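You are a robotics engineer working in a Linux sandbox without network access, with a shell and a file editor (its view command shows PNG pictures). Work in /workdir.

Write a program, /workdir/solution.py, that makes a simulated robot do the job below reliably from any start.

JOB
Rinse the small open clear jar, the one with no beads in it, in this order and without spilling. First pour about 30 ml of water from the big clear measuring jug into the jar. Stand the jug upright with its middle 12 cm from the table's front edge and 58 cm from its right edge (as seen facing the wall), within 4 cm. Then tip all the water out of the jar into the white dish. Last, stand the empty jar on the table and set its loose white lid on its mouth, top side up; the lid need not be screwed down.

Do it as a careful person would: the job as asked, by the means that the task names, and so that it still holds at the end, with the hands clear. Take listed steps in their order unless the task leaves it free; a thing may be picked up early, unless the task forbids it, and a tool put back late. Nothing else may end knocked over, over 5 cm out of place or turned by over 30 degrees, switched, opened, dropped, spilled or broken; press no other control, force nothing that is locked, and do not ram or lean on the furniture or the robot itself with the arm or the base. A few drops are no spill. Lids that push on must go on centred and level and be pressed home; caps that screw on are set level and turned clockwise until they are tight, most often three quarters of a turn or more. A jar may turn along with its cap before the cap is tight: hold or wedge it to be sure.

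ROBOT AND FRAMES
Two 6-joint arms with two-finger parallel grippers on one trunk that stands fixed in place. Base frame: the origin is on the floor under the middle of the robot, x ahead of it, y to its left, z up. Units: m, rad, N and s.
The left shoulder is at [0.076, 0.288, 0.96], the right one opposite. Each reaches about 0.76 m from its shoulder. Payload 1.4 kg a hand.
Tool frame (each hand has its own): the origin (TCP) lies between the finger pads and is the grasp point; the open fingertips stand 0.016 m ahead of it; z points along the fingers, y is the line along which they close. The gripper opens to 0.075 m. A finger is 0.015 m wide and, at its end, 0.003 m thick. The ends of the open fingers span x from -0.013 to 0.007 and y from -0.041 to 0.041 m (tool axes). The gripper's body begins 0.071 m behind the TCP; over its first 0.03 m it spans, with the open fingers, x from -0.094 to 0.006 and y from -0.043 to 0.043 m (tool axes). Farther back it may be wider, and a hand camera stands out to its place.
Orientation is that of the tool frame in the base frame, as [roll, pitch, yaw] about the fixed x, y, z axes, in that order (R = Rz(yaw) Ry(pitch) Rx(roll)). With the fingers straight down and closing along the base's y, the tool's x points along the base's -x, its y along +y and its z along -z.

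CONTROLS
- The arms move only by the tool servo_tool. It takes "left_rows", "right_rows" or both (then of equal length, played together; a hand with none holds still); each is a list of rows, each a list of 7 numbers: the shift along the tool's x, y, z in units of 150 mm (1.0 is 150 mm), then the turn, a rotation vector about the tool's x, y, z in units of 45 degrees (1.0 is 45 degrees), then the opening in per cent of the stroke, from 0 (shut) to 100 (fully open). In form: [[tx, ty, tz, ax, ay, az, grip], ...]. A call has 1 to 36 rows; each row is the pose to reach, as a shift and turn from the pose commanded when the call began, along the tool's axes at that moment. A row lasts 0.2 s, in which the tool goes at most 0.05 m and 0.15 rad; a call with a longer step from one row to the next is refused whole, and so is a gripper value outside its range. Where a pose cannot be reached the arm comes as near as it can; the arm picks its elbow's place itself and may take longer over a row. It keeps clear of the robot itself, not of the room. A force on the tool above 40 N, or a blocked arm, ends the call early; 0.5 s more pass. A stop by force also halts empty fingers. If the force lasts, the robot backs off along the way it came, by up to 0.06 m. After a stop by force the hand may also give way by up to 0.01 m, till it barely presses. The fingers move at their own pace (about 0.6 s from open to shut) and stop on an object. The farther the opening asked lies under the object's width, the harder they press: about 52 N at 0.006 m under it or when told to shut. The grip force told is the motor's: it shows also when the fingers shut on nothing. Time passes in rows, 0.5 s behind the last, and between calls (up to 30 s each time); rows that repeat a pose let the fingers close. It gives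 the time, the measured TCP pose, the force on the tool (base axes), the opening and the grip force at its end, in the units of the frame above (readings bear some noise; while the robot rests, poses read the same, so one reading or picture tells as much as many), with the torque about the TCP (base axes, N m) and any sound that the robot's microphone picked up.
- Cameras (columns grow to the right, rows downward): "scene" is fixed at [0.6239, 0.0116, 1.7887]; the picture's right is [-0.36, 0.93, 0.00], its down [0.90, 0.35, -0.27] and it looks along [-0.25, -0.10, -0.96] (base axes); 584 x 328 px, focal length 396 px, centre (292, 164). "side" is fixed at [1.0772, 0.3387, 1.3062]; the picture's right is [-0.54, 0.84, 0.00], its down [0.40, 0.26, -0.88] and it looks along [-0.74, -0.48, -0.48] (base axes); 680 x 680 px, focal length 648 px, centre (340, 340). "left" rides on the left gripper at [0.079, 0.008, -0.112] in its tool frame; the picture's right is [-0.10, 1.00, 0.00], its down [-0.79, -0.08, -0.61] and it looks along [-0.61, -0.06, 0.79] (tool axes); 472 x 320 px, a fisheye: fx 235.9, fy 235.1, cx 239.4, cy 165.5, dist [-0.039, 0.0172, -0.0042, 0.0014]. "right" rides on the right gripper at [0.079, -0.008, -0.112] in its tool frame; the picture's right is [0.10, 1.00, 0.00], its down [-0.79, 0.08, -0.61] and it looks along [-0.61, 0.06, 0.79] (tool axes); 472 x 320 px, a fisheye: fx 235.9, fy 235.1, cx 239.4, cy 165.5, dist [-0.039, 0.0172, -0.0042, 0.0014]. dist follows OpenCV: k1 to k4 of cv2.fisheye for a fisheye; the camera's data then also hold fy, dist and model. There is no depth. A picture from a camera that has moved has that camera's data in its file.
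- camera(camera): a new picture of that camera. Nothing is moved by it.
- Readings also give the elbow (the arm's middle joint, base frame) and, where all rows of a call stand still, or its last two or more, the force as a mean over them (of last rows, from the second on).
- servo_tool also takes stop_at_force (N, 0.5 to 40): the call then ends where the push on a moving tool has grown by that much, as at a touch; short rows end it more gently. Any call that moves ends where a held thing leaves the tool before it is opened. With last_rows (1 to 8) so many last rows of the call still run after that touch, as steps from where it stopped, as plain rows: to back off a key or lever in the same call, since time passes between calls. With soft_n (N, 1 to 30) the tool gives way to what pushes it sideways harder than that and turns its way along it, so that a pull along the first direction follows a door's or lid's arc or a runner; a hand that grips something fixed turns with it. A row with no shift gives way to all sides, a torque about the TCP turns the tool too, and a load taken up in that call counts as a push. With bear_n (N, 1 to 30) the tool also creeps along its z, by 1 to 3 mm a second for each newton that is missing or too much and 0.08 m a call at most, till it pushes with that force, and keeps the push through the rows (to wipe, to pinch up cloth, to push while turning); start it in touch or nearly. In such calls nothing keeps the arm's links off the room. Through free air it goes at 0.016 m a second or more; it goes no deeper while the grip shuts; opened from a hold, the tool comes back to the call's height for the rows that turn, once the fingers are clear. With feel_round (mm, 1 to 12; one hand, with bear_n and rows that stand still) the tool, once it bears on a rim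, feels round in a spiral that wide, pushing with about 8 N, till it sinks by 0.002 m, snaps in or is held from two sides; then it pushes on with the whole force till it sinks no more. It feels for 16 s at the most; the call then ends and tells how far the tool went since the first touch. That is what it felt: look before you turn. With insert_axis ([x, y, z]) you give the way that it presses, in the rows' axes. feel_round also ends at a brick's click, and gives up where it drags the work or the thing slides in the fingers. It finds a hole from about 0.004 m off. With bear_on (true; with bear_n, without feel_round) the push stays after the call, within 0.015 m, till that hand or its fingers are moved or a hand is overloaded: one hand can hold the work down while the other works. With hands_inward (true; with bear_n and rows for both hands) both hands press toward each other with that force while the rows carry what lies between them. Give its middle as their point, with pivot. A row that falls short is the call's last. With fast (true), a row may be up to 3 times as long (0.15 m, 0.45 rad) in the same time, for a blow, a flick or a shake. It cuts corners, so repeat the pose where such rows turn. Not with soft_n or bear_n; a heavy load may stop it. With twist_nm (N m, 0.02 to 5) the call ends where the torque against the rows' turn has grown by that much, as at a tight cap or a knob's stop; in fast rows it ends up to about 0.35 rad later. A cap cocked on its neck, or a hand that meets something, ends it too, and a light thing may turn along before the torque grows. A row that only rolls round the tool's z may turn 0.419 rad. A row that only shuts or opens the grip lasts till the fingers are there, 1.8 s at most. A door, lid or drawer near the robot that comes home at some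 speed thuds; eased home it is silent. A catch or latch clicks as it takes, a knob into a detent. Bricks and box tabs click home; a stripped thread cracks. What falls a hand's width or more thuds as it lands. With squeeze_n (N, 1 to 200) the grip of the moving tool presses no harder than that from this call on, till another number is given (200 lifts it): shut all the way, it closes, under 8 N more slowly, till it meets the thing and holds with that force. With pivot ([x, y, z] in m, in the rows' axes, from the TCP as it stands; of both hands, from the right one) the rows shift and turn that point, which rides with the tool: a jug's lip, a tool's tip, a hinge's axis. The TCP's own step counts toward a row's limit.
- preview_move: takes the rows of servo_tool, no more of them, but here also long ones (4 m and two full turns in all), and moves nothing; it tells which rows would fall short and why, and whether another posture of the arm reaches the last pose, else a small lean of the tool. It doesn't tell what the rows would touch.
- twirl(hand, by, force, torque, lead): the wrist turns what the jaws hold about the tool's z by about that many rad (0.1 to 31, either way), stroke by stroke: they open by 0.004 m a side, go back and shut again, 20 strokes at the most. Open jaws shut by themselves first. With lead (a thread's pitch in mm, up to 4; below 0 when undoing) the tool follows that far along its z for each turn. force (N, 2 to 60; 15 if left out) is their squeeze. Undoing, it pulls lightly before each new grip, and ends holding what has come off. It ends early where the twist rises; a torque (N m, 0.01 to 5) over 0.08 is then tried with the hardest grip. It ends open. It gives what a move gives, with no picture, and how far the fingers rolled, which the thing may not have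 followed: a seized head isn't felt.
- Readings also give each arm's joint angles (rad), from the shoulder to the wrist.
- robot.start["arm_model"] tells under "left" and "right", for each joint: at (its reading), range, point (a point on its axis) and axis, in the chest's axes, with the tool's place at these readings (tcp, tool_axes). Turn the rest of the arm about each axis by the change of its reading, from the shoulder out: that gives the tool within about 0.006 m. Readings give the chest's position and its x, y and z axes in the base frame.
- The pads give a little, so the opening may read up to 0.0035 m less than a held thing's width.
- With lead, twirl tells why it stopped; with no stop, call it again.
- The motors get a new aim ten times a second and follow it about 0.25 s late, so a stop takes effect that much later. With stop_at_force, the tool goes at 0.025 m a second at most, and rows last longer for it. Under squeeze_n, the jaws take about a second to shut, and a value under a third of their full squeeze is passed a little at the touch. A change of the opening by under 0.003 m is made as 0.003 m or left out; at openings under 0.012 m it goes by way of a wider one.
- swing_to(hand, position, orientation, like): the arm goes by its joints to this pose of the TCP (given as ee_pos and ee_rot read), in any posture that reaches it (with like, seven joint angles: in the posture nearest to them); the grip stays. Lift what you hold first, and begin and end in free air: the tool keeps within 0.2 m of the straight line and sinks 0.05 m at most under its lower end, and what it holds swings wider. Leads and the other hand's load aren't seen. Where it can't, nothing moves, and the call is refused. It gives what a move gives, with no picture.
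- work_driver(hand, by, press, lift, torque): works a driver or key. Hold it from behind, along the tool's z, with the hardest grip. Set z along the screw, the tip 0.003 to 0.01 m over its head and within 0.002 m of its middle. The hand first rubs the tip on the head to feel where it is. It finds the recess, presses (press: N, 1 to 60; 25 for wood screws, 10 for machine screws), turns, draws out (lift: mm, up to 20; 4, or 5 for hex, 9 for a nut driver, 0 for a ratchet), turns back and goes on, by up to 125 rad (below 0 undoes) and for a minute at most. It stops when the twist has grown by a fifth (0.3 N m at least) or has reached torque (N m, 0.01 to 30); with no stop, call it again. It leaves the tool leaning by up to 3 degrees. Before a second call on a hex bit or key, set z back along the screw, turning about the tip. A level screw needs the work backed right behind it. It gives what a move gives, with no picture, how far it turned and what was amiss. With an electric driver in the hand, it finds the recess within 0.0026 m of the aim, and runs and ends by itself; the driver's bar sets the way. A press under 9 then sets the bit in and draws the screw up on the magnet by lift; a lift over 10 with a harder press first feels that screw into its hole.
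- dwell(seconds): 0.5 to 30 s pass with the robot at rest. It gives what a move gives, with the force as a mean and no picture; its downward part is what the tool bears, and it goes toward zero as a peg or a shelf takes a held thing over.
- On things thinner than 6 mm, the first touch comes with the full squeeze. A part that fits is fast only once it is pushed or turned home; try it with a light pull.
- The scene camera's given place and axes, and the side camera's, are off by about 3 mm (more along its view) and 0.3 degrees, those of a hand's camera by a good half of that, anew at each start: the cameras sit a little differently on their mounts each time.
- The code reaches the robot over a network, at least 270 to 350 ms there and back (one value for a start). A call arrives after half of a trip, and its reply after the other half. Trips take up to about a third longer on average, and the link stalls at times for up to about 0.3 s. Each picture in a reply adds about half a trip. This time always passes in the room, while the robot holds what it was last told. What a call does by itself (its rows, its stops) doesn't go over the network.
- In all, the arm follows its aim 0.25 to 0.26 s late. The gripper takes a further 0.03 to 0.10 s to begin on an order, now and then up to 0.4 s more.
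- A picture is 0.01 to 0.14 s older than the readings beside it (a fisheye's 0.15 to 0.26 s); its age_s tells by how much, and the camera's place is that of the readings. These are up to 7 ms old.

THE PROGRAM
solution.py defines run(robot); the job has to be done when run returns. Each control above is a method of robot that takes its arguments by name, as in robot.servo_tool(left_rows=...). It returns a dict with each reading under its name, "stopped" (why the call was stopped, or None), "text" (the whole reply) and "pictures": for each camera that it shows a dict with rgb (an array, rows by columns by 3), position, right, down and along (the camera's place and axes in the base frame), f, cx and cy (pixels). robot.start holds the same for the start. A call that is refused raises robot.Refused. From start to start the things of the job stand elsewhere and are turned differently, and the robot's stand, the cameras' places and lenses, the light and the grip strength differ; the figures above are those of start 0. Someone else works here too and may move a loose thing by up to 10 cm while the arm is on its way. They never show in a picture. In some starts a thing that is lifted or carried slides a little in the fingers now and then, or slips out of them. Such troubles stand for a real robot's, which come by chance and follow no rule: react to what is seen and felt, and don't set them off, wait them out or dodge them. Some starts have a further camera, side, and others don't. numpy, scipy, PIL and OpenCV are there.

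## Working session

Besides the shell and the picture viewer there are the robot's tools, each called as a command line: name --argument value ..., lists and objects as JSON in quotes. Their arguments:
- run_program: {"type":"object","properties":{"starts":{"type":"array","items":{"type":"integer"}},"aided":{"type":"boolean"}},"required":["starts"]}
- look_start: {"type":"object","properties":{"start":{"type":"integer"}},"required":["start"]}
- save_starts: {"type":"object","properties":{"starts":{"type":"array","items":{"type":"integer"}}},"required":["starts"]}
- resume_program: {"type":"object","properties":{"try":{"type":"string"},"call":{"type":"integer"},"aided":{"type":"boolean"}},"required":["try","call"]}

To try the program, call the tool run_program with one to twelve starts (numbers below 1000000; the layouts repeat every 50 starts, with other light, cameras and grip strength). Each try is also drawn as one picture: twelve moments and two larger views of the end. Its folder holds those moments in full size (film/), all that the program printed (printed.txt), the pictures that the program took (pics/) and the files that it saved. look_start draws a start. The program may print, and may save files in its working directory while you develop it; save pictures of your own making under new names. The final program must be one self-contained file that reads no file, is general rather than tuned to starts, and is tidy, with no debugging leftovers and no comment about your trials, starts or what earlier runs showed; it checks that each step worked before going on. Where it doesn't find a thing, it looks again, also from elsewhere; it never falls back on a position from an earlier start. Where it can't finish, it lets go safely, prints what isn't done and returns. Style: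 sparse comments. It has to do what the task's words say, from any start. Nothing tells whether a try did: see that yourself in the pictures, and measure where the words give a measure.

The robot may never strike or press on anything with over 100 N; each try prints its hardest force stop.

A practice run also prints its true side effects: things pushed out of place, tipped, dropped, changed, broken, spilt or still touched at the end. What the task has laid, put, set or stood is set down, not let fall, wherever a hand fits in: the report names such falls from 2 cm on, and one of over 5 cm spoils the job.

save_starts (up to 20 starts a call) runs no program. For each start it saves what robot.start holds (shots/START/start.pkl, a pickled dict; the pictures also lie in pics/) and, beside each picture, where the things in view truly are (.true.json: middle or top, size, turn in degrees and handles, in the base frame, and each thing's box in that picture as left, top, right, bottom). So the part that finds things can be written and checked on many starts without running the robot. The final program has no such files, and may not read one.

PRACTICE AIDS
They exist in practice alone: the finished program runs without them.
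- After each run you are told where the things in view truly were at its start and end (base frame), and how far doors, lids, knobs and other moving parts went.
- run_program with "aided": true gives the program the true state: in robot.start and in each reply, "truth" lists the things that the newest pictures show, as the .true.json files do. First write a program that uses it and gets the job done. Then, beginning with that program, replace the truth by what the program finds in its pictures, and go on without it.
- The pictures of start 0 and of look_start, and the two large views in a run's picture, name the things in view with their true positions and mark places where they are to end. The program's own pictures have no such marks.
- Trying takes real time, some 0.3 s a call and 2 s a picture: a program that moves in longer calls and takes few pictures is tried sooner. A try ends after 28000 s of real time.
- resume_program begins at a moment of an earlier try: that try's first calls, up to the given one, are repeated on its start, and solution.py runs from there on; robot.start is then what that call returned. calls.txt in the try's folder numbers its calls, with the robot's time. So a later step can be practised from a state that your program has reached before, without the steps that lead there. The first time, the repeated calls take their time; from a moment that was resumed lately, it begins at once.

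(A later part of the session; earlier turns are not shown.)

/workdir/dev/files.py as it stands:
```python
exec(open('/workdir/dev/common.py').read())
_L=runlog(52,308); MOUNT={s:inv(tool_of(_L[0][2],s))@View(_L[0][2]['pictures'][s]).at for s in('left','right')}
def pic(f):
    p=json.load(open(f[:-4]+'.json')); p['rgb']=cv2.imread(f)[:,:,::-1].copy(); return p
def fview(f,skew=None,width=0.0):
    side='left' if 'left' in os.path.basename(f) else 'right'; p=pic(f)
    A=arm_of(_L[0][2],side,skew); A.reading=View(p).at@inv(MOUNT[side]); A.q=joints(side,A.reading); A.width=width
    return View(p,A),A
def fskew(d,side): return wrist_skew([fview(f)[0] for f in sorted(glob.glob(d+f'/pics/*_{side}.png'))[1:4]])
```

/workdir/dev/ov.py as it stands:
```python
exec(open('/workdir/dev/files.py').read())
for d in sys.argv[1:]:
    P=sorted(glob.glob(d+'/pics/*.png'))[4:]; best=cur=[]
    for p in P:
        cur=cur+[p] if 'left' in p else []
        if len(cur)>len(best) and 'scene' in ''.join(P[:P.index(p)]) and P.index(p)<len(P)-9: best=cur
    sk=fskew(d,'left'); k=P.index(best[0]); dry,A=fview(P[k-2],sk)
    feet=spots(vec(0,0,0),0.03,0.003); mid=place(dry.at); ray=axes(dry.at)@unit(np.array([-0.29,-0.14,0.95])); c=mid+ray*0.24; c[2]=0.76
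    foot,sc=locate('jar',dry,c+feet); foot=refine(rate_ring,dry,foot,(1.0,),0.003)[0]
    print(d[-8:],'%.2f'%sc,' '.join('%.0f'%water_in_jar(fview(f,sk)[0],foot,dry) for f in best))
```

run_program --starts '[446,427,402,409,413,415,418,421,425,436,440,443]'

```text
start 446: the program ran to its end; ended at 353 s after 155 calls; force stops 0; side effects: none; picture: runs/060_start446/film.png
truly, at the start (base frame, m): water jug middle [0.467, -0.252, 0.832], turned 21.0 degrees; spare bead jar middle [0.492, 0.079, 0.789], turned 76.0 degrees; work table top [0.7, 0.05, 0.76], turned -90.0 degrees; sorting dish middle [0.451, 0.248, 0.772], turned 173.0 degrees; jar lid middle [0.4, 0.15, 0.766], turned -90.0 degrees; sponge middle [0.63, -0.48, 0.776]; round-nose pliers handle middle [0.582, -0.055, 0.766], turned to -0.0 degrees (shut 0.0, open 15.0); brass bangle middle [0.67, -0.37, 0.762], turned -90.0 degrees; round-nose pliers middle [0.607, -0.051, 0.766], turned -90.0 degrees; steel bangle middle [0.7, -0.285, 0.762], turned -90.0 degrees
truly, at the end (base frame, m): water jug middle [0.42, -0.122, 0.832], turned -120.0 degrees; spare bead jar middle [0.502, 0.138, 0.789], turned 164.0 degrees; work table top [0.7, 0.05, 0.76], turned -90.0 degrees; sorting dish middle [0.451, 0.248, 0.772], turned 173.0 degrees; jar lid middle [0.502, 0.138, 0.818], turned -93.0 degrees
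truly, parts that move: round-nose pliers handle turns from 0 (shut) to 15 (open) degrees: -0 at the start, -0 to -0 on the way, -0 at the end; bead drop turns from -125 (shut) to 125 (open) degrees: -101.1 at the start, -101.1 to -101.1 on the way, -101.1 at the end
About 28 ml are in the jar.
Done.

start 427: the program ran to its end; ended at 344 s after 155 calls; force stops 0; side effects: none; picture: runs/060_start427/film.png
truly, at the start (base frame, m): water jug middle [0.479, -0.207, 0.832], turned 167.0 degrees; spare bead jar middle [0.351, 0.097, 0.789], turned -172.0 degrees; work table top [0.7, 0.1, 0.76], turned -90.0 degrees; sorting dish middle [0.526, 0.381, 0.772], turned -86.0 degrees; jar lid middle [0.4, 0.2, 0.766], turned -90.0 degrees; sponge middle [0.63, -0.43, 0.776]; brass bangle middle [0.67, -0.32, 0.762], turned -90.0 degrees; steel bangle middle [0.7, -0.235, 0.762], turned -90.0 degrees; round-nose pliers handle middle [0.582, -0.005, 0.766], turned to -0.0 degrees (shut 0.0, open 15.0); round-nose pliers middle [0.607, -0.001, 0.766], turned -90.0 degrees; gift box lid middle [0.82, -0.26, 0.781], turned -90.0 degrees
truly, at the end (base frame, m): water jug middle [0.422, -0.072, 0.832], turned -99.0 degrees; spare bead jar middle [0.478, 0.152, 0.789], turned 134.0 degrees; work table top [0.7, 0.1, 0.76], turned -90.0 degrees; sorting dish middle [0.526, 0.381, 0.772], turned -87.0 degrees; jar lid middle [0.478, 0.152, 0.818], turned -90.0 degrees
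truly, parts that move: round-nose pliers handle turns from 0 (shut) to 15 (open) degrees: -0 at the start, -0 to -0 on the way, -0 at the end; bead drop turns from -125 (shut) to 125 (open) degrees: -101.1 at the start, -101.1 to -101.1 on the way, -101.1 at the end; cleaner start key slides from 0 (shut) to 2 (open) mm: -0 at the start, -0 to -0 on the way, -0 at the end; bead drop turns from -125 (shut) to 125 (open) degrees: -101.1 at the start, -101.1 to -101.1 on the way, -101.1 at the end; bead drop turns from -125 (shut) to 125 (open) degrees: -67.2 at the start, -67.2 to -67.2 on the way, -67.2 at the end; bead drop turns from -125 (shut) to 125 (open) degrees: 101 at the start, 101 to 101 on the way, 101 at the end; flat-nose pliers handle turns from 0 (shut) to 24 (open) degrees: -0 at the start, -0 to -0 on the way, -0 at the end; top drawer unit drawer slides from 0 (shut) to 455 (open) mm: 0 at the start, 0 to 0 on the way, 0 at the end
About 31 ml are in the jar.
Done.

start 402: the program ran to its end; ended at 352 s after 159 calls; force stops 0; side effects: none; picture: runs/060_start402/film.png
truly, at the start (base frame, m): water jug middle [0.443, -0.232, 0.832], turned 102.0 degrees; spare bead jar middle [0.414, -0.03, 0.789], turned 21.0 degrees; work table top [0.7, 0.0, 0.76], turned -90.0 degrees; sorting dish middle [0.48, 0.215, 0.772], turned -10.0 degrees; jar lid middle [0.4, 0.1, 0.766], turned -90.0 degrees
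truly, at the end (base frame, m): water jug middle [0.418, -0.159, 0.832], turned -118.0 degrees; spare bead jar middle [0.44, 0.02, 0.789], turned -31.0 degrees; work table top [0.7, 0.0, 0.76], turned -90.0 degrees; sorting dish middle [0.48, 0.215, 0.772], turned -10.0 degrees; jar lid middle [0.44, 0.02, 0.818], turned -89.0 degrees
truly, parts that move: kitchen scale tare button slides from 0 (shut) to 2 (open) mm: -0 at the start, -0 to -0 on the way, -0 at the end; round-nose pliers handle turns from 0 (shut) to 15 (open) degrees: -0 at the start, -0 to -0 on the way, -0 at the end; flat-nose pliers handle turns from 0 (shut) to 24 (open) degrees: -0 at the start, -0 to -0 on the way, -0 at the end; cleaner start key slides from 0 (shut) to 2 (open) mm: -0 at the start, -0 to -0 on the way, -0 at the end
About 31 ml are in the jar.
Done.

start 409: the program ran to its end; ended at 376 s after 160 calls; force stops 0; side effects: none; picture: runs/060_start409/film.png
truly, at the start (base frame, m): water jug middle [0.47, -0.282, 0.832], turned 74.0 degrees; spare bead jar middle [0.571, 0.028, 0.789], turned -55.0 degrees; work table top [0.8, 0.0, 0.76], turned -90.0 degrees; sorting dish middle [0.54, 0.263, 0.772], turned -34.0 degrees; jar lid middle [0.5, 0.1, 0.766], turned -90.0 degrees
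truly, at the end (base frame, m): water jug middle [0.527, -0.168, 0.832], turned -150.0 degrees; spare bead jar middle [0.484, 0.017, 0.789], turned -109.0 degrees; work table top [0.8, 0.0, 0.76], turned -90.0 degrees; sorting dish middle [0.54, 0.263, 0.772], turned -34.0 degrees; jar lid middle [0.484, 0.017, 0.818], turned -89.0 degrees
truly, parts that move: round-nose pliers handle turns from 0 (shut) to 15 (open) degrees: -0 at the start, -0 to -0 on the way, -0 at the end; flat-nose pliers handle turns from 0 (shut) to 24 (open) degrees: -0 at the start, -0 to -0 on the way, -0 at the end; kitchen scale tare button slides from 0 (shut) to 2 (open) mm: -0 at the start, -0 to -0 on the way, -0 at the end
About 27 ml are in the jar.
Done.

start 413: the program ran to its end; ended at 348 s after 153 calls; force stops 0; side effects: none; picture: runs/060_start413/film.png
truly, at the start (base frame, m): water jug middle [0.539, -0.261, 0.832], turned 84.0 degrees; spare bead jar middle [0.491, 0.048, 0.789], turned 28.0 degrees; work table top [0.75, 0.05, 0.76], turned -90.0 degrees; sorting dish middle [0.587, 0.179, 0.772], turned -2.0 degrees; jar lid middle [0.45, 0.15, 0.766], turned -90.0 degrees
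truly, at the end (base frame, m): water jug middle [0.469, -0.113, 0.832], turned -131.0 degrees; spare bead jar middle [0.49, 0.221, 0.789], turned -32.0 degrees; work table top [0.75, 0.05, 0.76], turned -90.0 degrees; sorting dish middle [0.587, 0.179, 0.772], turned -2.0 degrees; jar lid middle [0.49, 0.221, 0.818], turned -90.0 degrees
truly, parts that move: kitchen scale tare button slides from 0 (shut) to 2 (open) mm: -0 at the start, -0 to -0 on the way, -0 at the end; round-nose pliers handle turns from 0 (shut) to 15 (open) degrees: -0 at the start, -0 to -0 on the way, -0 at the end; flat-nose pliers handle turns from 0 (shut) to 24 (open) degrees: -0 at the start, -0 to -0 on the way, -0 at the end; top drawer unit drawer slides from 0 (shut) to 455 (open) mm: 0 at the start, 0 to 0 on the way, 0 at the end
About 30 ml are in the jar.
Done.

start 415: the program ran to its end; ended at 306 s after 140 calls; force stops 0; side effects: none; picture: runs/060_start415/film.png
truly, at the start (base frame, m): water jug middle [0.562, -0.225, 0.832], turned 164.0 degrees; spare bead jar middle [0.427, 0.022, 0.789], turned -174.0 degrees; work table top [0.75, 0.05, 0.76], turned -90.0 degrees; sorting dish middle [0.568, 0.174, 0.772], turned -139.0 degrees; jar lid middle [0.45, 0.15, 0.766], turned -90.0 degrees
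truly, at the end (base frame, m): water jug middle [0.48, -0.114, 0.832], turned -100.0 degrees; spare bead jar middle [0.454, 0.056, 0.789], turned 126.0 degrees; work table top [0.75, 0.05, 0.76], turned -90.0 degrees; sorting dish middle [0.568, 0.174, 0.772], turned -139.0 degrees; jar lid middle [0.454, 0.056, 0.818], turned -90.0 degrees
truly, parts that move: round-nose pliers handle turns from 0 (shut) to 15 (open) degrees: -0 at the start, -0 to -0 on the way, -0 at the end; bead drop turns from -125 (shut) to 125 (open) degrees: -101.1 at the start, -101.1 to -101.1 on the way, -101.1 at the end
About 29 ml are in the jar.
Done.

start 418: the program ran to its end; ended at 331 s after 146 calls; force stops 0; side effects: none; picture: runs/060_start418/film.png
truly, at the start (base frame, m): water jug middle [0.488, -0.267, 0.832], turned -126.0 degrees; spare bead jar middle [0.687, 0.071, 0.789], turned -74.0 degrees; work table top [0.8, 0.05, 0.76], turned -90.0 degrees; sorting dish middle [0.622, 0.237, 0.772], turned -1.0 degrees; jar lid middle [0.5, 0.15, 0.766], turned -90.0 degrees
truly, at the end (base frame, m): water jug middle [0.514, -0.116, 0.832], turned -131.0 degrees; spare bead jar middle [0.497, 0.236, 0.789], turned -105.0 degrees; work table top [0.8, 0.05, 0.76], turned -90.0 degrees; sorting dish middle [0.622, 0.237, 0.772], turned -1.0 degrees; jar lid middle [0.497, 0.236, 0.818], turned -90.0 degrees
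truly, parts that move: round-nose pliers handle turns from 0 (shut) to 15 (open) degrees: -0 at the start, -0 to -0 on the way, -0 at the end; bead drop turns from -125 (shut) to 125 (open) degrees: -101.1 at the start, -101.1 to -101.1 on the way, -101.1 at the end
About 29 ml are in the jar.
Done.

start 421: the program ran to its end; ended at 308 s after 145 calls; force stops 0; side effects: none; picture: runs/060_start421/film.png
truly, at the start (base frame, m): water jug middle [0.515, -0.294, 0.832], turned 174.0 degrees; spare bead jar middle [0.406, 0.016, 0.789], turned -177.0 degrees; work table top [0.75, 0.0, 0.76], turned -90.0 degrees; sorting dish middle [0.551, 0.139, 0.772], turned -110.0 degrees; jar lid middle [0.45, 0.1, 0.766], turned -90.0 degrees
truly, at the end (base frame, m): water jug middle [0.463, -0.169, 0.832], turned -108.0 degrees; spare bead jar middle [0.426, 0.18, 0.789], turned -78.0 degrees; work table top [0.75, 0.0, 0.76], turned -90.0 degrees; sorting dish middle [0.551, 0.139, 0.772], turned -110.0 degrees; jar lid middle [0.426, 0.18, 0.818], turned -90.0 degrees
truly, parts that move: kitchen scale tare button slides from 0 (shut) to 2 (open) mm: -0 at the start, -0 to -0 on the way, -0 at the end; round-nose pliers handle turns from 0 (shut) to 15 (open) degrees: -0 at the start, -0 to -0 on the way, -0 at the end; flat-nose pliers handle turns from 0 (shut) to 24 (open) degrees: -0 at the start, -0 to -0 on the way, -0 at the end; bead drop turns from -125 (shut) to 125 (open) degrees: -101.1 at the start, -101.1 to -101.1 on the way, -101.1 at the end; bead drop turns from -125 (shut) to 125 (open) degrees: -67.2 at the start, -67.2 to -67.2 on the way, -67.2 at the end; bead drop turns from -136 (shut) to 125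 (open) degrees: -128.7 at the start, -128.7 to -128.7 on the way, -128.7 at the end; bead drop turns from -125 (shut) to 133 (open) degrees: 125.6 at the start, 125.6 to 125.6 on the way, 125.6 at the end
About 31 ml are in the jar.
Done.

start 425: the program ran to its end; ended at 378 s after 172 calls; force stops 0; side effects: none; picture: runs/060_start425/film.png
truly, at the start (base frame, m): water jug middle [0.524, -0.282, 0.832], turned 95.0 degrees; spare bead jar middle [0.592, -0.034, 0.789], turned -70.0 degrees; work table top [0.75, 0.0, 0.76], turned -90.0 degrees; sorting dish middle [0.534, 0.12, 0.772], turned -108.0 degrees; jar lid middle [0.45, 0.1, 0.766], turned -90.0 degrees
truly, at the end (base frame, m): water jug middle [0.468, -0.168, 0.832], turned -142.0 degrees; spare bead jar middle [0.426, 0.179, 0.789], turned 59.0 degrees; work table top [0.75, 0.0, 0.76], turned -90.0 degrees; sorting dish middle [0.534, 0.12, 0.772], turned -108.0 degrees; jar lid middle [0.426, 0.179, 0.818], turned -89.0 degrees
truly, parts that move: kitchen scale tare button slides from 0 (shut) to 2 (open) mm: -0 at the start, -0 to -0 on the way, -0 at the end; round-nose pliers handle turns from 0 (shut) to 15 (open) degrees: -0 at the start, -0 to -0 on the way, -0 at the end; cleaner time key slides from 0 (shut) to 2 (open) mm: -0 at the start, -0 to -0 on the way, -0 at the end; cleaner start key slides from 0 (shut) to 2 (open) mm: -0 at the start, -0 to -0 on the way, -0 at the end; bead drop turns from -125 (shut) to 125 (open) degrees: -101.1 at the start, -101.1 to -101.1 on the way, -101.1 at the end; bead drop turns from -125 (shut) to 125 (open) degrees: 101 at the start, 101 to 101 on the way, 101 at the end; flat-nose pliers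 handle turns from 0 (shut) to 24 (open) degrees: -0 at the start, -0 to -0 on the way, -0 at the end; bead drop turns from -125 (shut) to 133 (open) degrees: 125.6 at the start, 125.6 to 125.6 on the way, 125.6 at the end
About 31 ml are in the jar.
Done.

start 436: the program ran to its end; ended at 315 s after 148 calls; force stops 0; side effects: none; picture: runs/060_start436/film.png
truly, at the start (base frame, m): water jug middle [0.546, -0.255, 0.832], turned -170.0 degrees; spare bead jar middle [0.52, 0.043, 0.789], turned 114.0 degrees; work table top [0.7, 0.05, 0.76], turned -90.0 degrees; sorting dish middle [0.504, 0.343, 0.772], turned -132.0 degrees; jar lid middle [0.4, 0.15, 0.766], turned -90.0 degrees; brass bangle middle [0.67, -0.37, 0.762], turned -90.0 degrees; sponge middle [0.63, -0.48, 0.776]; steel bangle middle [0.7, -0.285, 0.762], turned -90.0 degrees; round-nose pliers handle middle [0.582, -0.055, 0.766], turned to -0.0 degrees (shut 0.0, open 15.0); round-nose pliers middle [0.607, -0.051, 0.766], turned -90.0 degrees; gift box lid middle [0.82, -0.31, 0.781], turned -90.0 degrees; gift box middle [0.82, -0.31, 0.773], turned -90.0 degrees
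truly, at the end (base frame, m): water jug middle [0.413, -0.114, 0.832], turned -122.0 degrees; spare bead jar middle [0.399, 0.239, 0.789], turned 63.0 degrees; work table top [0.7, 0.05, 0.76], turned -90.0 degrees; sorting dish middle [0.504, 0.343, 0.772], turned -132.0 degrees; jar lid middle [0.399, 0.239, 0.818], turned -91.0 degrees
truly, parts that move: round-nose pliers handle turns from 0 (shut) to 15 (open) degrees: -0 at the start, -0 to -0 on the way, -0 at the end; cleaner lid turns from 0 (shut) to 100 (open) degrees: -0 at the start, -0 to -0 on the way, -0 at the end; cleaner start key slides from 0 (shut) to 2 (open) mm: -0 at the start, -0 to -0 on the way, -0 at the end; bead drop turns from -125 (shut) to 125 (open) degrees: -101.1 at the start, -101.1 to -101.1 on the way, -101.1 at the end; bead drop turns from -125 (shut) to 125 (open) degrees: -101.1 at the start, -101.1 to -101.1 on the way, -101.1 at the end; bead drop turns from -125 (shut) to 125 (open) degrees: -67.2 at the start, -67.2 to -67.2 on the way, -67.2 at the end; bead drop turns from -125 (shut) to 125 (open) degrees: 101 at the start, 101 to 101 on the way, 101 at the end; kitchen scale tare button slides from 0 (shut) to 2 (open) mm: -0 at the start, -0 to -0 on the way, -0 at the end
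About 30 ml are in the jar.
Done.

start 440: the program ran to its end; ended at 293 s after 139 calls; force stops 0; side effects: none; picture: runs/060_start440/film.png
truly, at the start (base frame, m): water jug middle [0.584, -0.182, 0.832], turned 169.0 degrees; spare bead jar middle [0.429, 0.115, 0.789], turned 95.0 degrees; work table top [0.75, 0.1, 0.76], turned -90.0 degrees; sorting dish middle [0.581, 0.274, 0.772], turned -137.0 degrees; jar lid middle [0.45, 0.2, 0.766], turned -90.0 degrees; sponge middle [0.68, -0.43, 0.776]; brass bangle middle [0.72, -0.32, 0.762], turned -90.0 degrees; steel bangle middle [0.75, -0.235, 0.762], turned -90.0 degrees; round-nose pliers handle middle [0.632, -0.005, 0.766], turned to -0.0 degrees (shut 0.0, open 15.0); round-nose pliers middle [0.657, -0.001, 0.766], turned -90.0 degrees
truly, at the end (base frame, m): water jug middle [0.47, -0.067, 0.832], turned -111.0 degrees; spare bead jar middle [0.486, 0.127, 0.789], turned 41.0 degrees; work table top [0.75, 0.1, 0.76], turned -90.0 degrees; sorting dish middle [0.581, 0.274, 0.772], turned -137.0 degrees; jar lid middle [0.486, 0.127, 0.818], turned -90.0 degrees
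truly, parts that move: round-nose pliers handle turns from 0 (shut) to 15 (open) degrees: -0 at the start, -0 to -0 on the way, -0 at the end; cleaner lid turns from 0 (shut) to 100 (open) degrees: -0 at the start, -0 to -0 on the way, -0 at the end; cleaner start key slides from 0 (shut) to 2 (open) mm: -0 at the start, -0 to -0 on the way, -0 at the end; flat-nose pliers handle turns from 0 (shut) to 24 (open) degrees: -0 at the start, -0 to -0 on the way, -0 at the end; kitchen scale tare button slides from 0 (shut) to 2 (open) mm: -0 at the start, -0 to -0 on the way, -0 at the end
About 32 ml are in the jar.
Done.

start 443: the program ran to its end; ended at 305 s after 147 calls; force stops 0; side effects: none; picture: runs/060_start443/film.png
truly, at the start (base frame, m): water jug middle [0.6, -0.288, 0.832], turned 137.0 degrees; spare bead jar middle [0.526, 0.004, 0.789], turned 148.0 degrees; work table top [0.8, 0.0, 0.76], turned -90.0 degrees; sorting dish middle [0.648, 0.097, 0.772], turned -168.0 degrees; jar lid middle [0.5, 0.1, 0.766], turned -90.0 degrees
truly, at the end (base frame, m): water jug middle [0.515, -0.159, 0.832], turned -141.0 degrees; spare bead jar middle [0.519, 0.027, 0.789], turned 106.0 degrees; work table top [0.8, 0.0, 0.76], turned -90.0 degrees; sorting dish middle [0.647, 0.095, 0.772], turned -167.0 degrees; jar lid middle [0.519, 0.027, 0.818], turned -91.0 degrees
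truly, parts that move: round-nose pliers handle turns from 0 (shut) to 15 (open) degrees: -0 at the start, -0 to -0 on the way, -0 at the end; bead drop turns from -125 (shut) to 125 (open) degrees: -101.1 at the start, -101.1 to -101.1 on the way, -101.1 at the end; flat-nose pliers handle turns from 0 (shut) to 24 (open) degrees: -0 at the start, -0 to -0 on the way, -0 at the end
About 32 ml are in the jar.
Done.
```

```bash
cd /workdir && cat dev/fin.py && python3 dev/fin.py 060; python3 dev/ov.py runs/060_* | tail -40
```

```text
# last pouring picture and final scene of each try of a clean run
exec(open('dev/common.py').read())
ims=[]
for d in sorted(glob.glob('runs/%03d_*'%int(sys.argv[1]))):
    P=sorted(glob.glob(d+'/pics/*.png'))[4:]; best=cur=[]
    for p in P:
        cur=cur+[p] if 'left' in p else []
        if len(cur)>len(best) and 'scene' in ''.join(P[:P.index(p)]) and P.index(p)<len(P)-9: best=cur
    im=cv2.imread(best[-1])[50:230,110:260]; im=cv2.resize(im,None,fx=1.7,fy=1.7,interpolation=cv2.INTER_CUBIC)
    im=np.uint8((im*(150/np.median(im))-150).clip(-93,65)*1.6+150)
    ims.append(label(im,d.split('start')[1]))
grid(ims,6)
start402 0.52 0 0 0 0 0 0 0 0 0 0 0 0 0 0 0 7 11 13 17 19 23 26 31
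start409 0.60 0 0 0 0 0 0 0 0 0 0 0 0 11 11 13 15 19 24 27
start413 0.57 0 0 0 0 0 0 0 0 0 0 0 0 0 9 14 19 18 22 26 30
start415 0.27 0 0 0 0 0 0 0 0 0 0 0 0 0 0 7 10 13 14 19 23 25 29
start418 0.37 0 0 0 0 0 0 0 0 0 0 0 0 0 8 13 15 18 22 27 29
start421 0.46 0 0 0 0 0 0 0 0 0 0 0 0 0 0 5 9 13 15 16 21 22 24 27 31
start425 0.57 0 0 0 0 0 0 0 0 0 0 0 0 0 0 0 0 11 13 16 22 22 23 24 27 31
start427 0.40 0 0 0 0 0 0 0 0 0 0 0 0 0 0 0 7 10 13 17 21 23 24 27 31
start436 0.43 0 0 0 0 0 0 0 0 0 0 0 0 0 17 15 15 15 15 14 18 22 24 26 31
start440 0.48 0 0 0 0 0 0 0 0 0 0 0 0 0 0 9 14 15 20 23 26 32
start443 0.53 0 0 0 0 0 0 0 0 0 0 0 0 0 0 7 15 15 19 20 21 24 26 31
start446 0.50 0 0 0 0 0 0 0 0 0 0 0 0 0 0 11 15 19 22 25 28
```

View /workdir/dev/m.png

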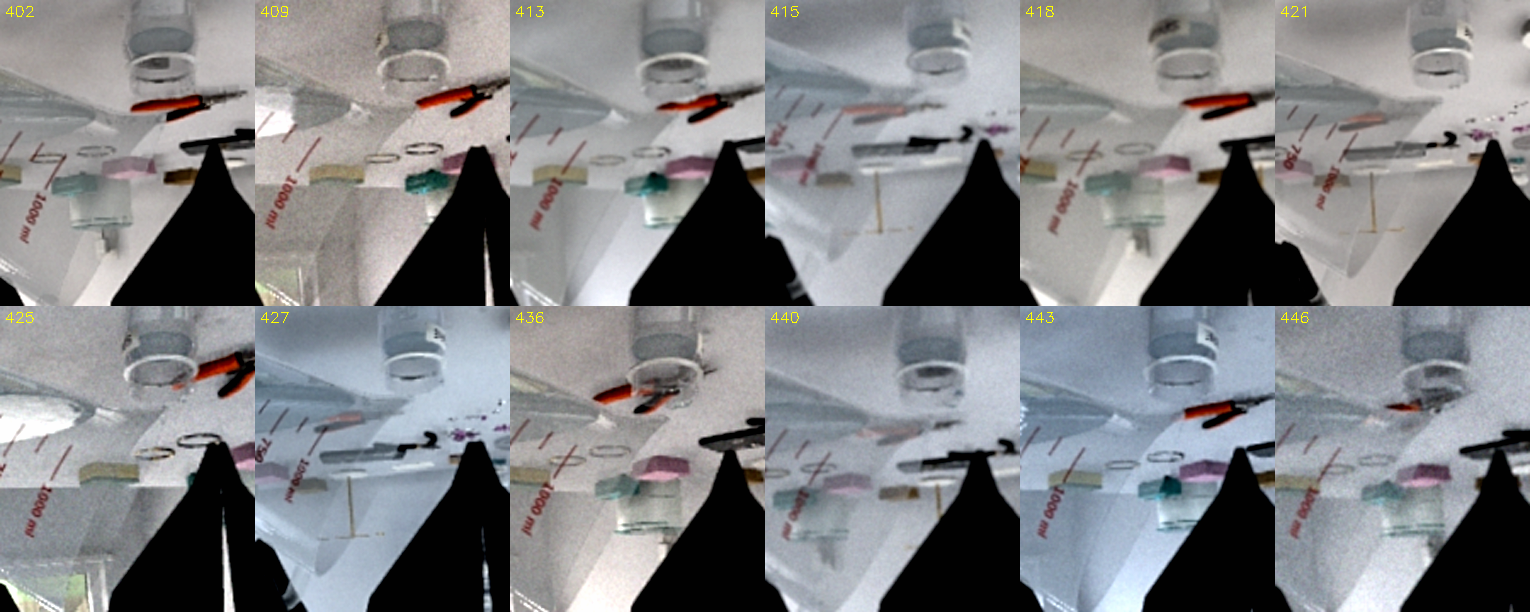

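View /workdir/runs/060_start443/film.png

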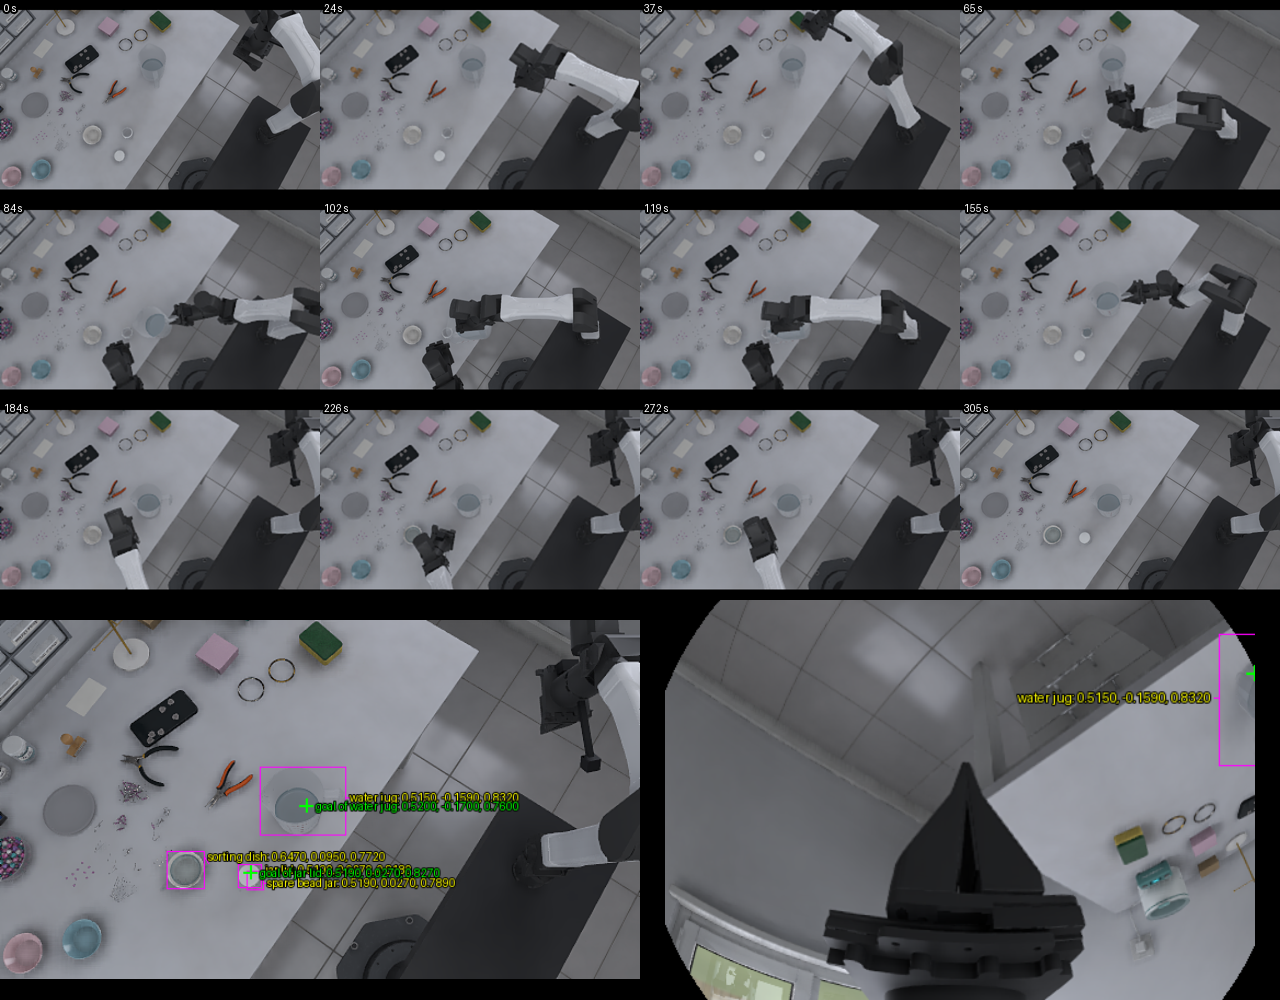

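```bash
cd /workdir && grep -n '#\|"""' solution.py | cut -c1-150; python3 -m pyflakes solution.py 2>&1 | head
```

```text
1:"""Rinses the open jar: pours 30 ml into it, stands the jug, empties the jar into the dish and sets its lid on."""
15:# ---------------------------------------------------------------- geometry
16:# Poses are 4 x 4 arrays; most functions also take whole stacks of them.
105:# -------------------------------------------------------------- kinematics
116:# Balls (x, y, z, radius) that cover a finger and the rest of the hand.
125:    """Fingers down, leaning by `lean` toward `yaw`, with the camera behind them."""
135:    """The tool's pose, and a point and the axis of each joint."""
148:    """Joint angles for a tool pose; beyond reach the elbow's angle falls under its limit."""
167:# --------------------------------------------------------------------- arm
173:# Balls that cover each thing, in its own frame.
193:    """Follows joint paths, leading the command by the joints' sag and friction."""
213:        """The wrist joints are skewed against their readings; the TCP reads true for a hand that points down."""
265:        """A stop leaves the commanded pose unknown, so it is given anew as an absolute one."""
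289:        """Goes along a joint path from the present goal, easing in and out."""
311:        """Takes a weight over from the table, or hands it back."""
323:# ----------------------------------------------------------------- cameras
340:    """One picture with its camera model; `at` is the camera's pose."""
388:        """Directions in the camera's own axes."""
397:        """The shift along the line of sight that takes a point into a plane."""
402:        """Light, blue, red and clearness at the pixels."""
408:        """Reads just inside, on and just outside curves that run anticlockwise."""
414:        """How well edges of either sign, however faint, run along the curves; clutter gives about 0."""
427:    """A shrinking random search; `score` rates a stack of parameter sets."""
445:    """Rays to straight edges and the normals of their planes, in the tool's axes."""
459:    """The wrist offsets under which the room's edges run along the base's axes."""
475:# ------------------------------------------------------------------ things
476:# A thing's frame has its origin under its middle; the jug's x points to the spout.
477:# A rating tells how well a picture agrees with each trial place: about 0 for bare table.
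491:# A patch of each thing (radius, height), the radius of the table round it, and its likely tints against that table.
525:    """How far `outward` from `start` the first long step in brightness lies."""
538:    """The white ring under the jar's neck is bright, but for its far side when that is seen from low down."""
550:    """From close by, the jar's faint outline counts as well as its ring."""
581:    """Both outlines of a tube round `line`, seen from the eyes; its section is an ellipse."""
616:    """`loose` is how far the height may differ from that of the start."""
625:    """The likeliest of the trial places on the table, refined, with its rating."""
639:    """The pose near `start` that rates best; `spread` is its likely shift and turn, in its own axes."""
652:    """The jug's pose and rating; its handle may have turned about the point `grip` and slid through the fingers."""
670:    """The standing jug's pose and its water level; hand cameras count most."""
686:    # One edge of the handle is easily taken for the other, so several turns are fitted and compared.
705:    """The tilt at which a jug that is filled so far begins to pour."""
712:    """How far to the side of the tilted jug's supposed middle the front of its water is seen from above."""
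731:    """Millilitres in the jar, from the height of its dark teal surface; `dry` is the same view without water."""
746:    # The ring hides the water behind it, and so does the label where it is on the near wall.
758:# ---------------------------------------------------------------- planning
760:# Upright cylinders (thing, shift along its x, radius, height) that stand for the things.
782:    """The table's edges, its clutter, and the poses of the job's things that stand on it."""
813:        """Free radius on the table round these points."""
820:    """Rates poses and paths: an ease of 1 is roomy, one under 0 hits something or is out of reach."""
848:        """A pose clear of the balls `taken` from which the hand's camera sees the target along `sight`."""
861:        """Loads are carried low and over the table, so that a slip does little harm; an empty hand travels high."""
903:# ------------------------------------------------------- grips and motions
906:    """Ways to hold a thing: `poses` of the tool in its frame, each reached from `up` above and `back` behind."""
921:    """The fingers must meet the wall squarely, or the jug turns; where they touch it depends on their lean."""
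950:    """Poses of the jug: its toe stays low over the table, and from the onset on it tilts about its lip."""
962:    """Poses of the jar with its lip over the dish; the lip draws back as the water begins to shoot forward."""
971:    """Poses of the lid over the jar's mouth; its edge on one side goes down first."""
977:# --------------------------------------------------------------------- job
983:# The least ratings at which a thing counts as seen, by the fixed camera and by a hand's.
1007:    # Looking
1010:        """The bearing along which to look at a point or reach for it; each new attempt comes from another side."""
1054:        """Finds the things from above, each near its last place; what has not moved keeps its finer place."""
1079:        """A thing's pose; where the fixed camera has missed it, the hands look over the table."""
1093:        """Updates a thing's place from a close view; true if it stands where it was thought to."""
1110:        """A low view along `way` corrects the jar's place, all but its distance, which it tells badly."""
1134:        """The hand may hide the thing, so only finding it elsewhere counts."""
1140:    # Picking up and setting down
1150:        """Brings the open hand round the thing, having seen just before that it is there."""
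1193:        """The tool's poses for setting down; a jug whose handle has slid in the fingers lands on its toe."""
1209:        """Of these places, in any turn, the one where the held thing is best set down."""
1234:    # Filling the jar
1244:        """Takes the jug by its rim and stands it so that its handle is easier to take."""
1271:        """How well the jar could be filled at these places and then be taken, and which way the spout should point."""
1291:        """Stands the jar where it is easier to fill, if there is need and such a place."""
1308:        """Stands the jar and the jug so that the jug can be taken by its handle and poured."""
1322:        """Brings the left camera to where it sees the jar and the coming jug from the side."""
1327:            # A small difference may also lie in the cameras.
1338:        """Corrects the jug's place in the right hand by where its water is seen from above."""
1343:        """Corrects the jug's pose in the right hand by what the left hand sees."""
1357:        """Tilts the jug on in small steps, but only while the water in the jar stays in sight; gives the last tilt."""
1441:    # Emptying and closing the jar
1444:        """The tool's poses as a function of the jar's tilt, in degrees."""
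1460:        """An upright pose near where the tipping begins that leaves the dish in the fixed camera's sight."""
1476:        """Stands the jar where its lid is easily brought to it."""
1504:        # Tipped slowly, the water would cling to the jar's wall and run off beside the dish.
1530:        """Brings the lid over the jar, and measures both in one picture."""
1542:        """Tilted, the lid's low edge is laid against the jar's neck, which centres it; then it is let down level.
1543:        Gives how far the lid has stayed from its seat."""
1553:        """A lid that rides on the rim may tip off when it is let go, so it is lifted and set anew."""
1559:                # Opened only a little at first, the fingers keep the lid from sliding off while it settles.
1567:        """Lid and jar are equally wide, so a light pinch on both brings a lid that hangs on the rim into line."""
python3.13: No module named pyflakes
```

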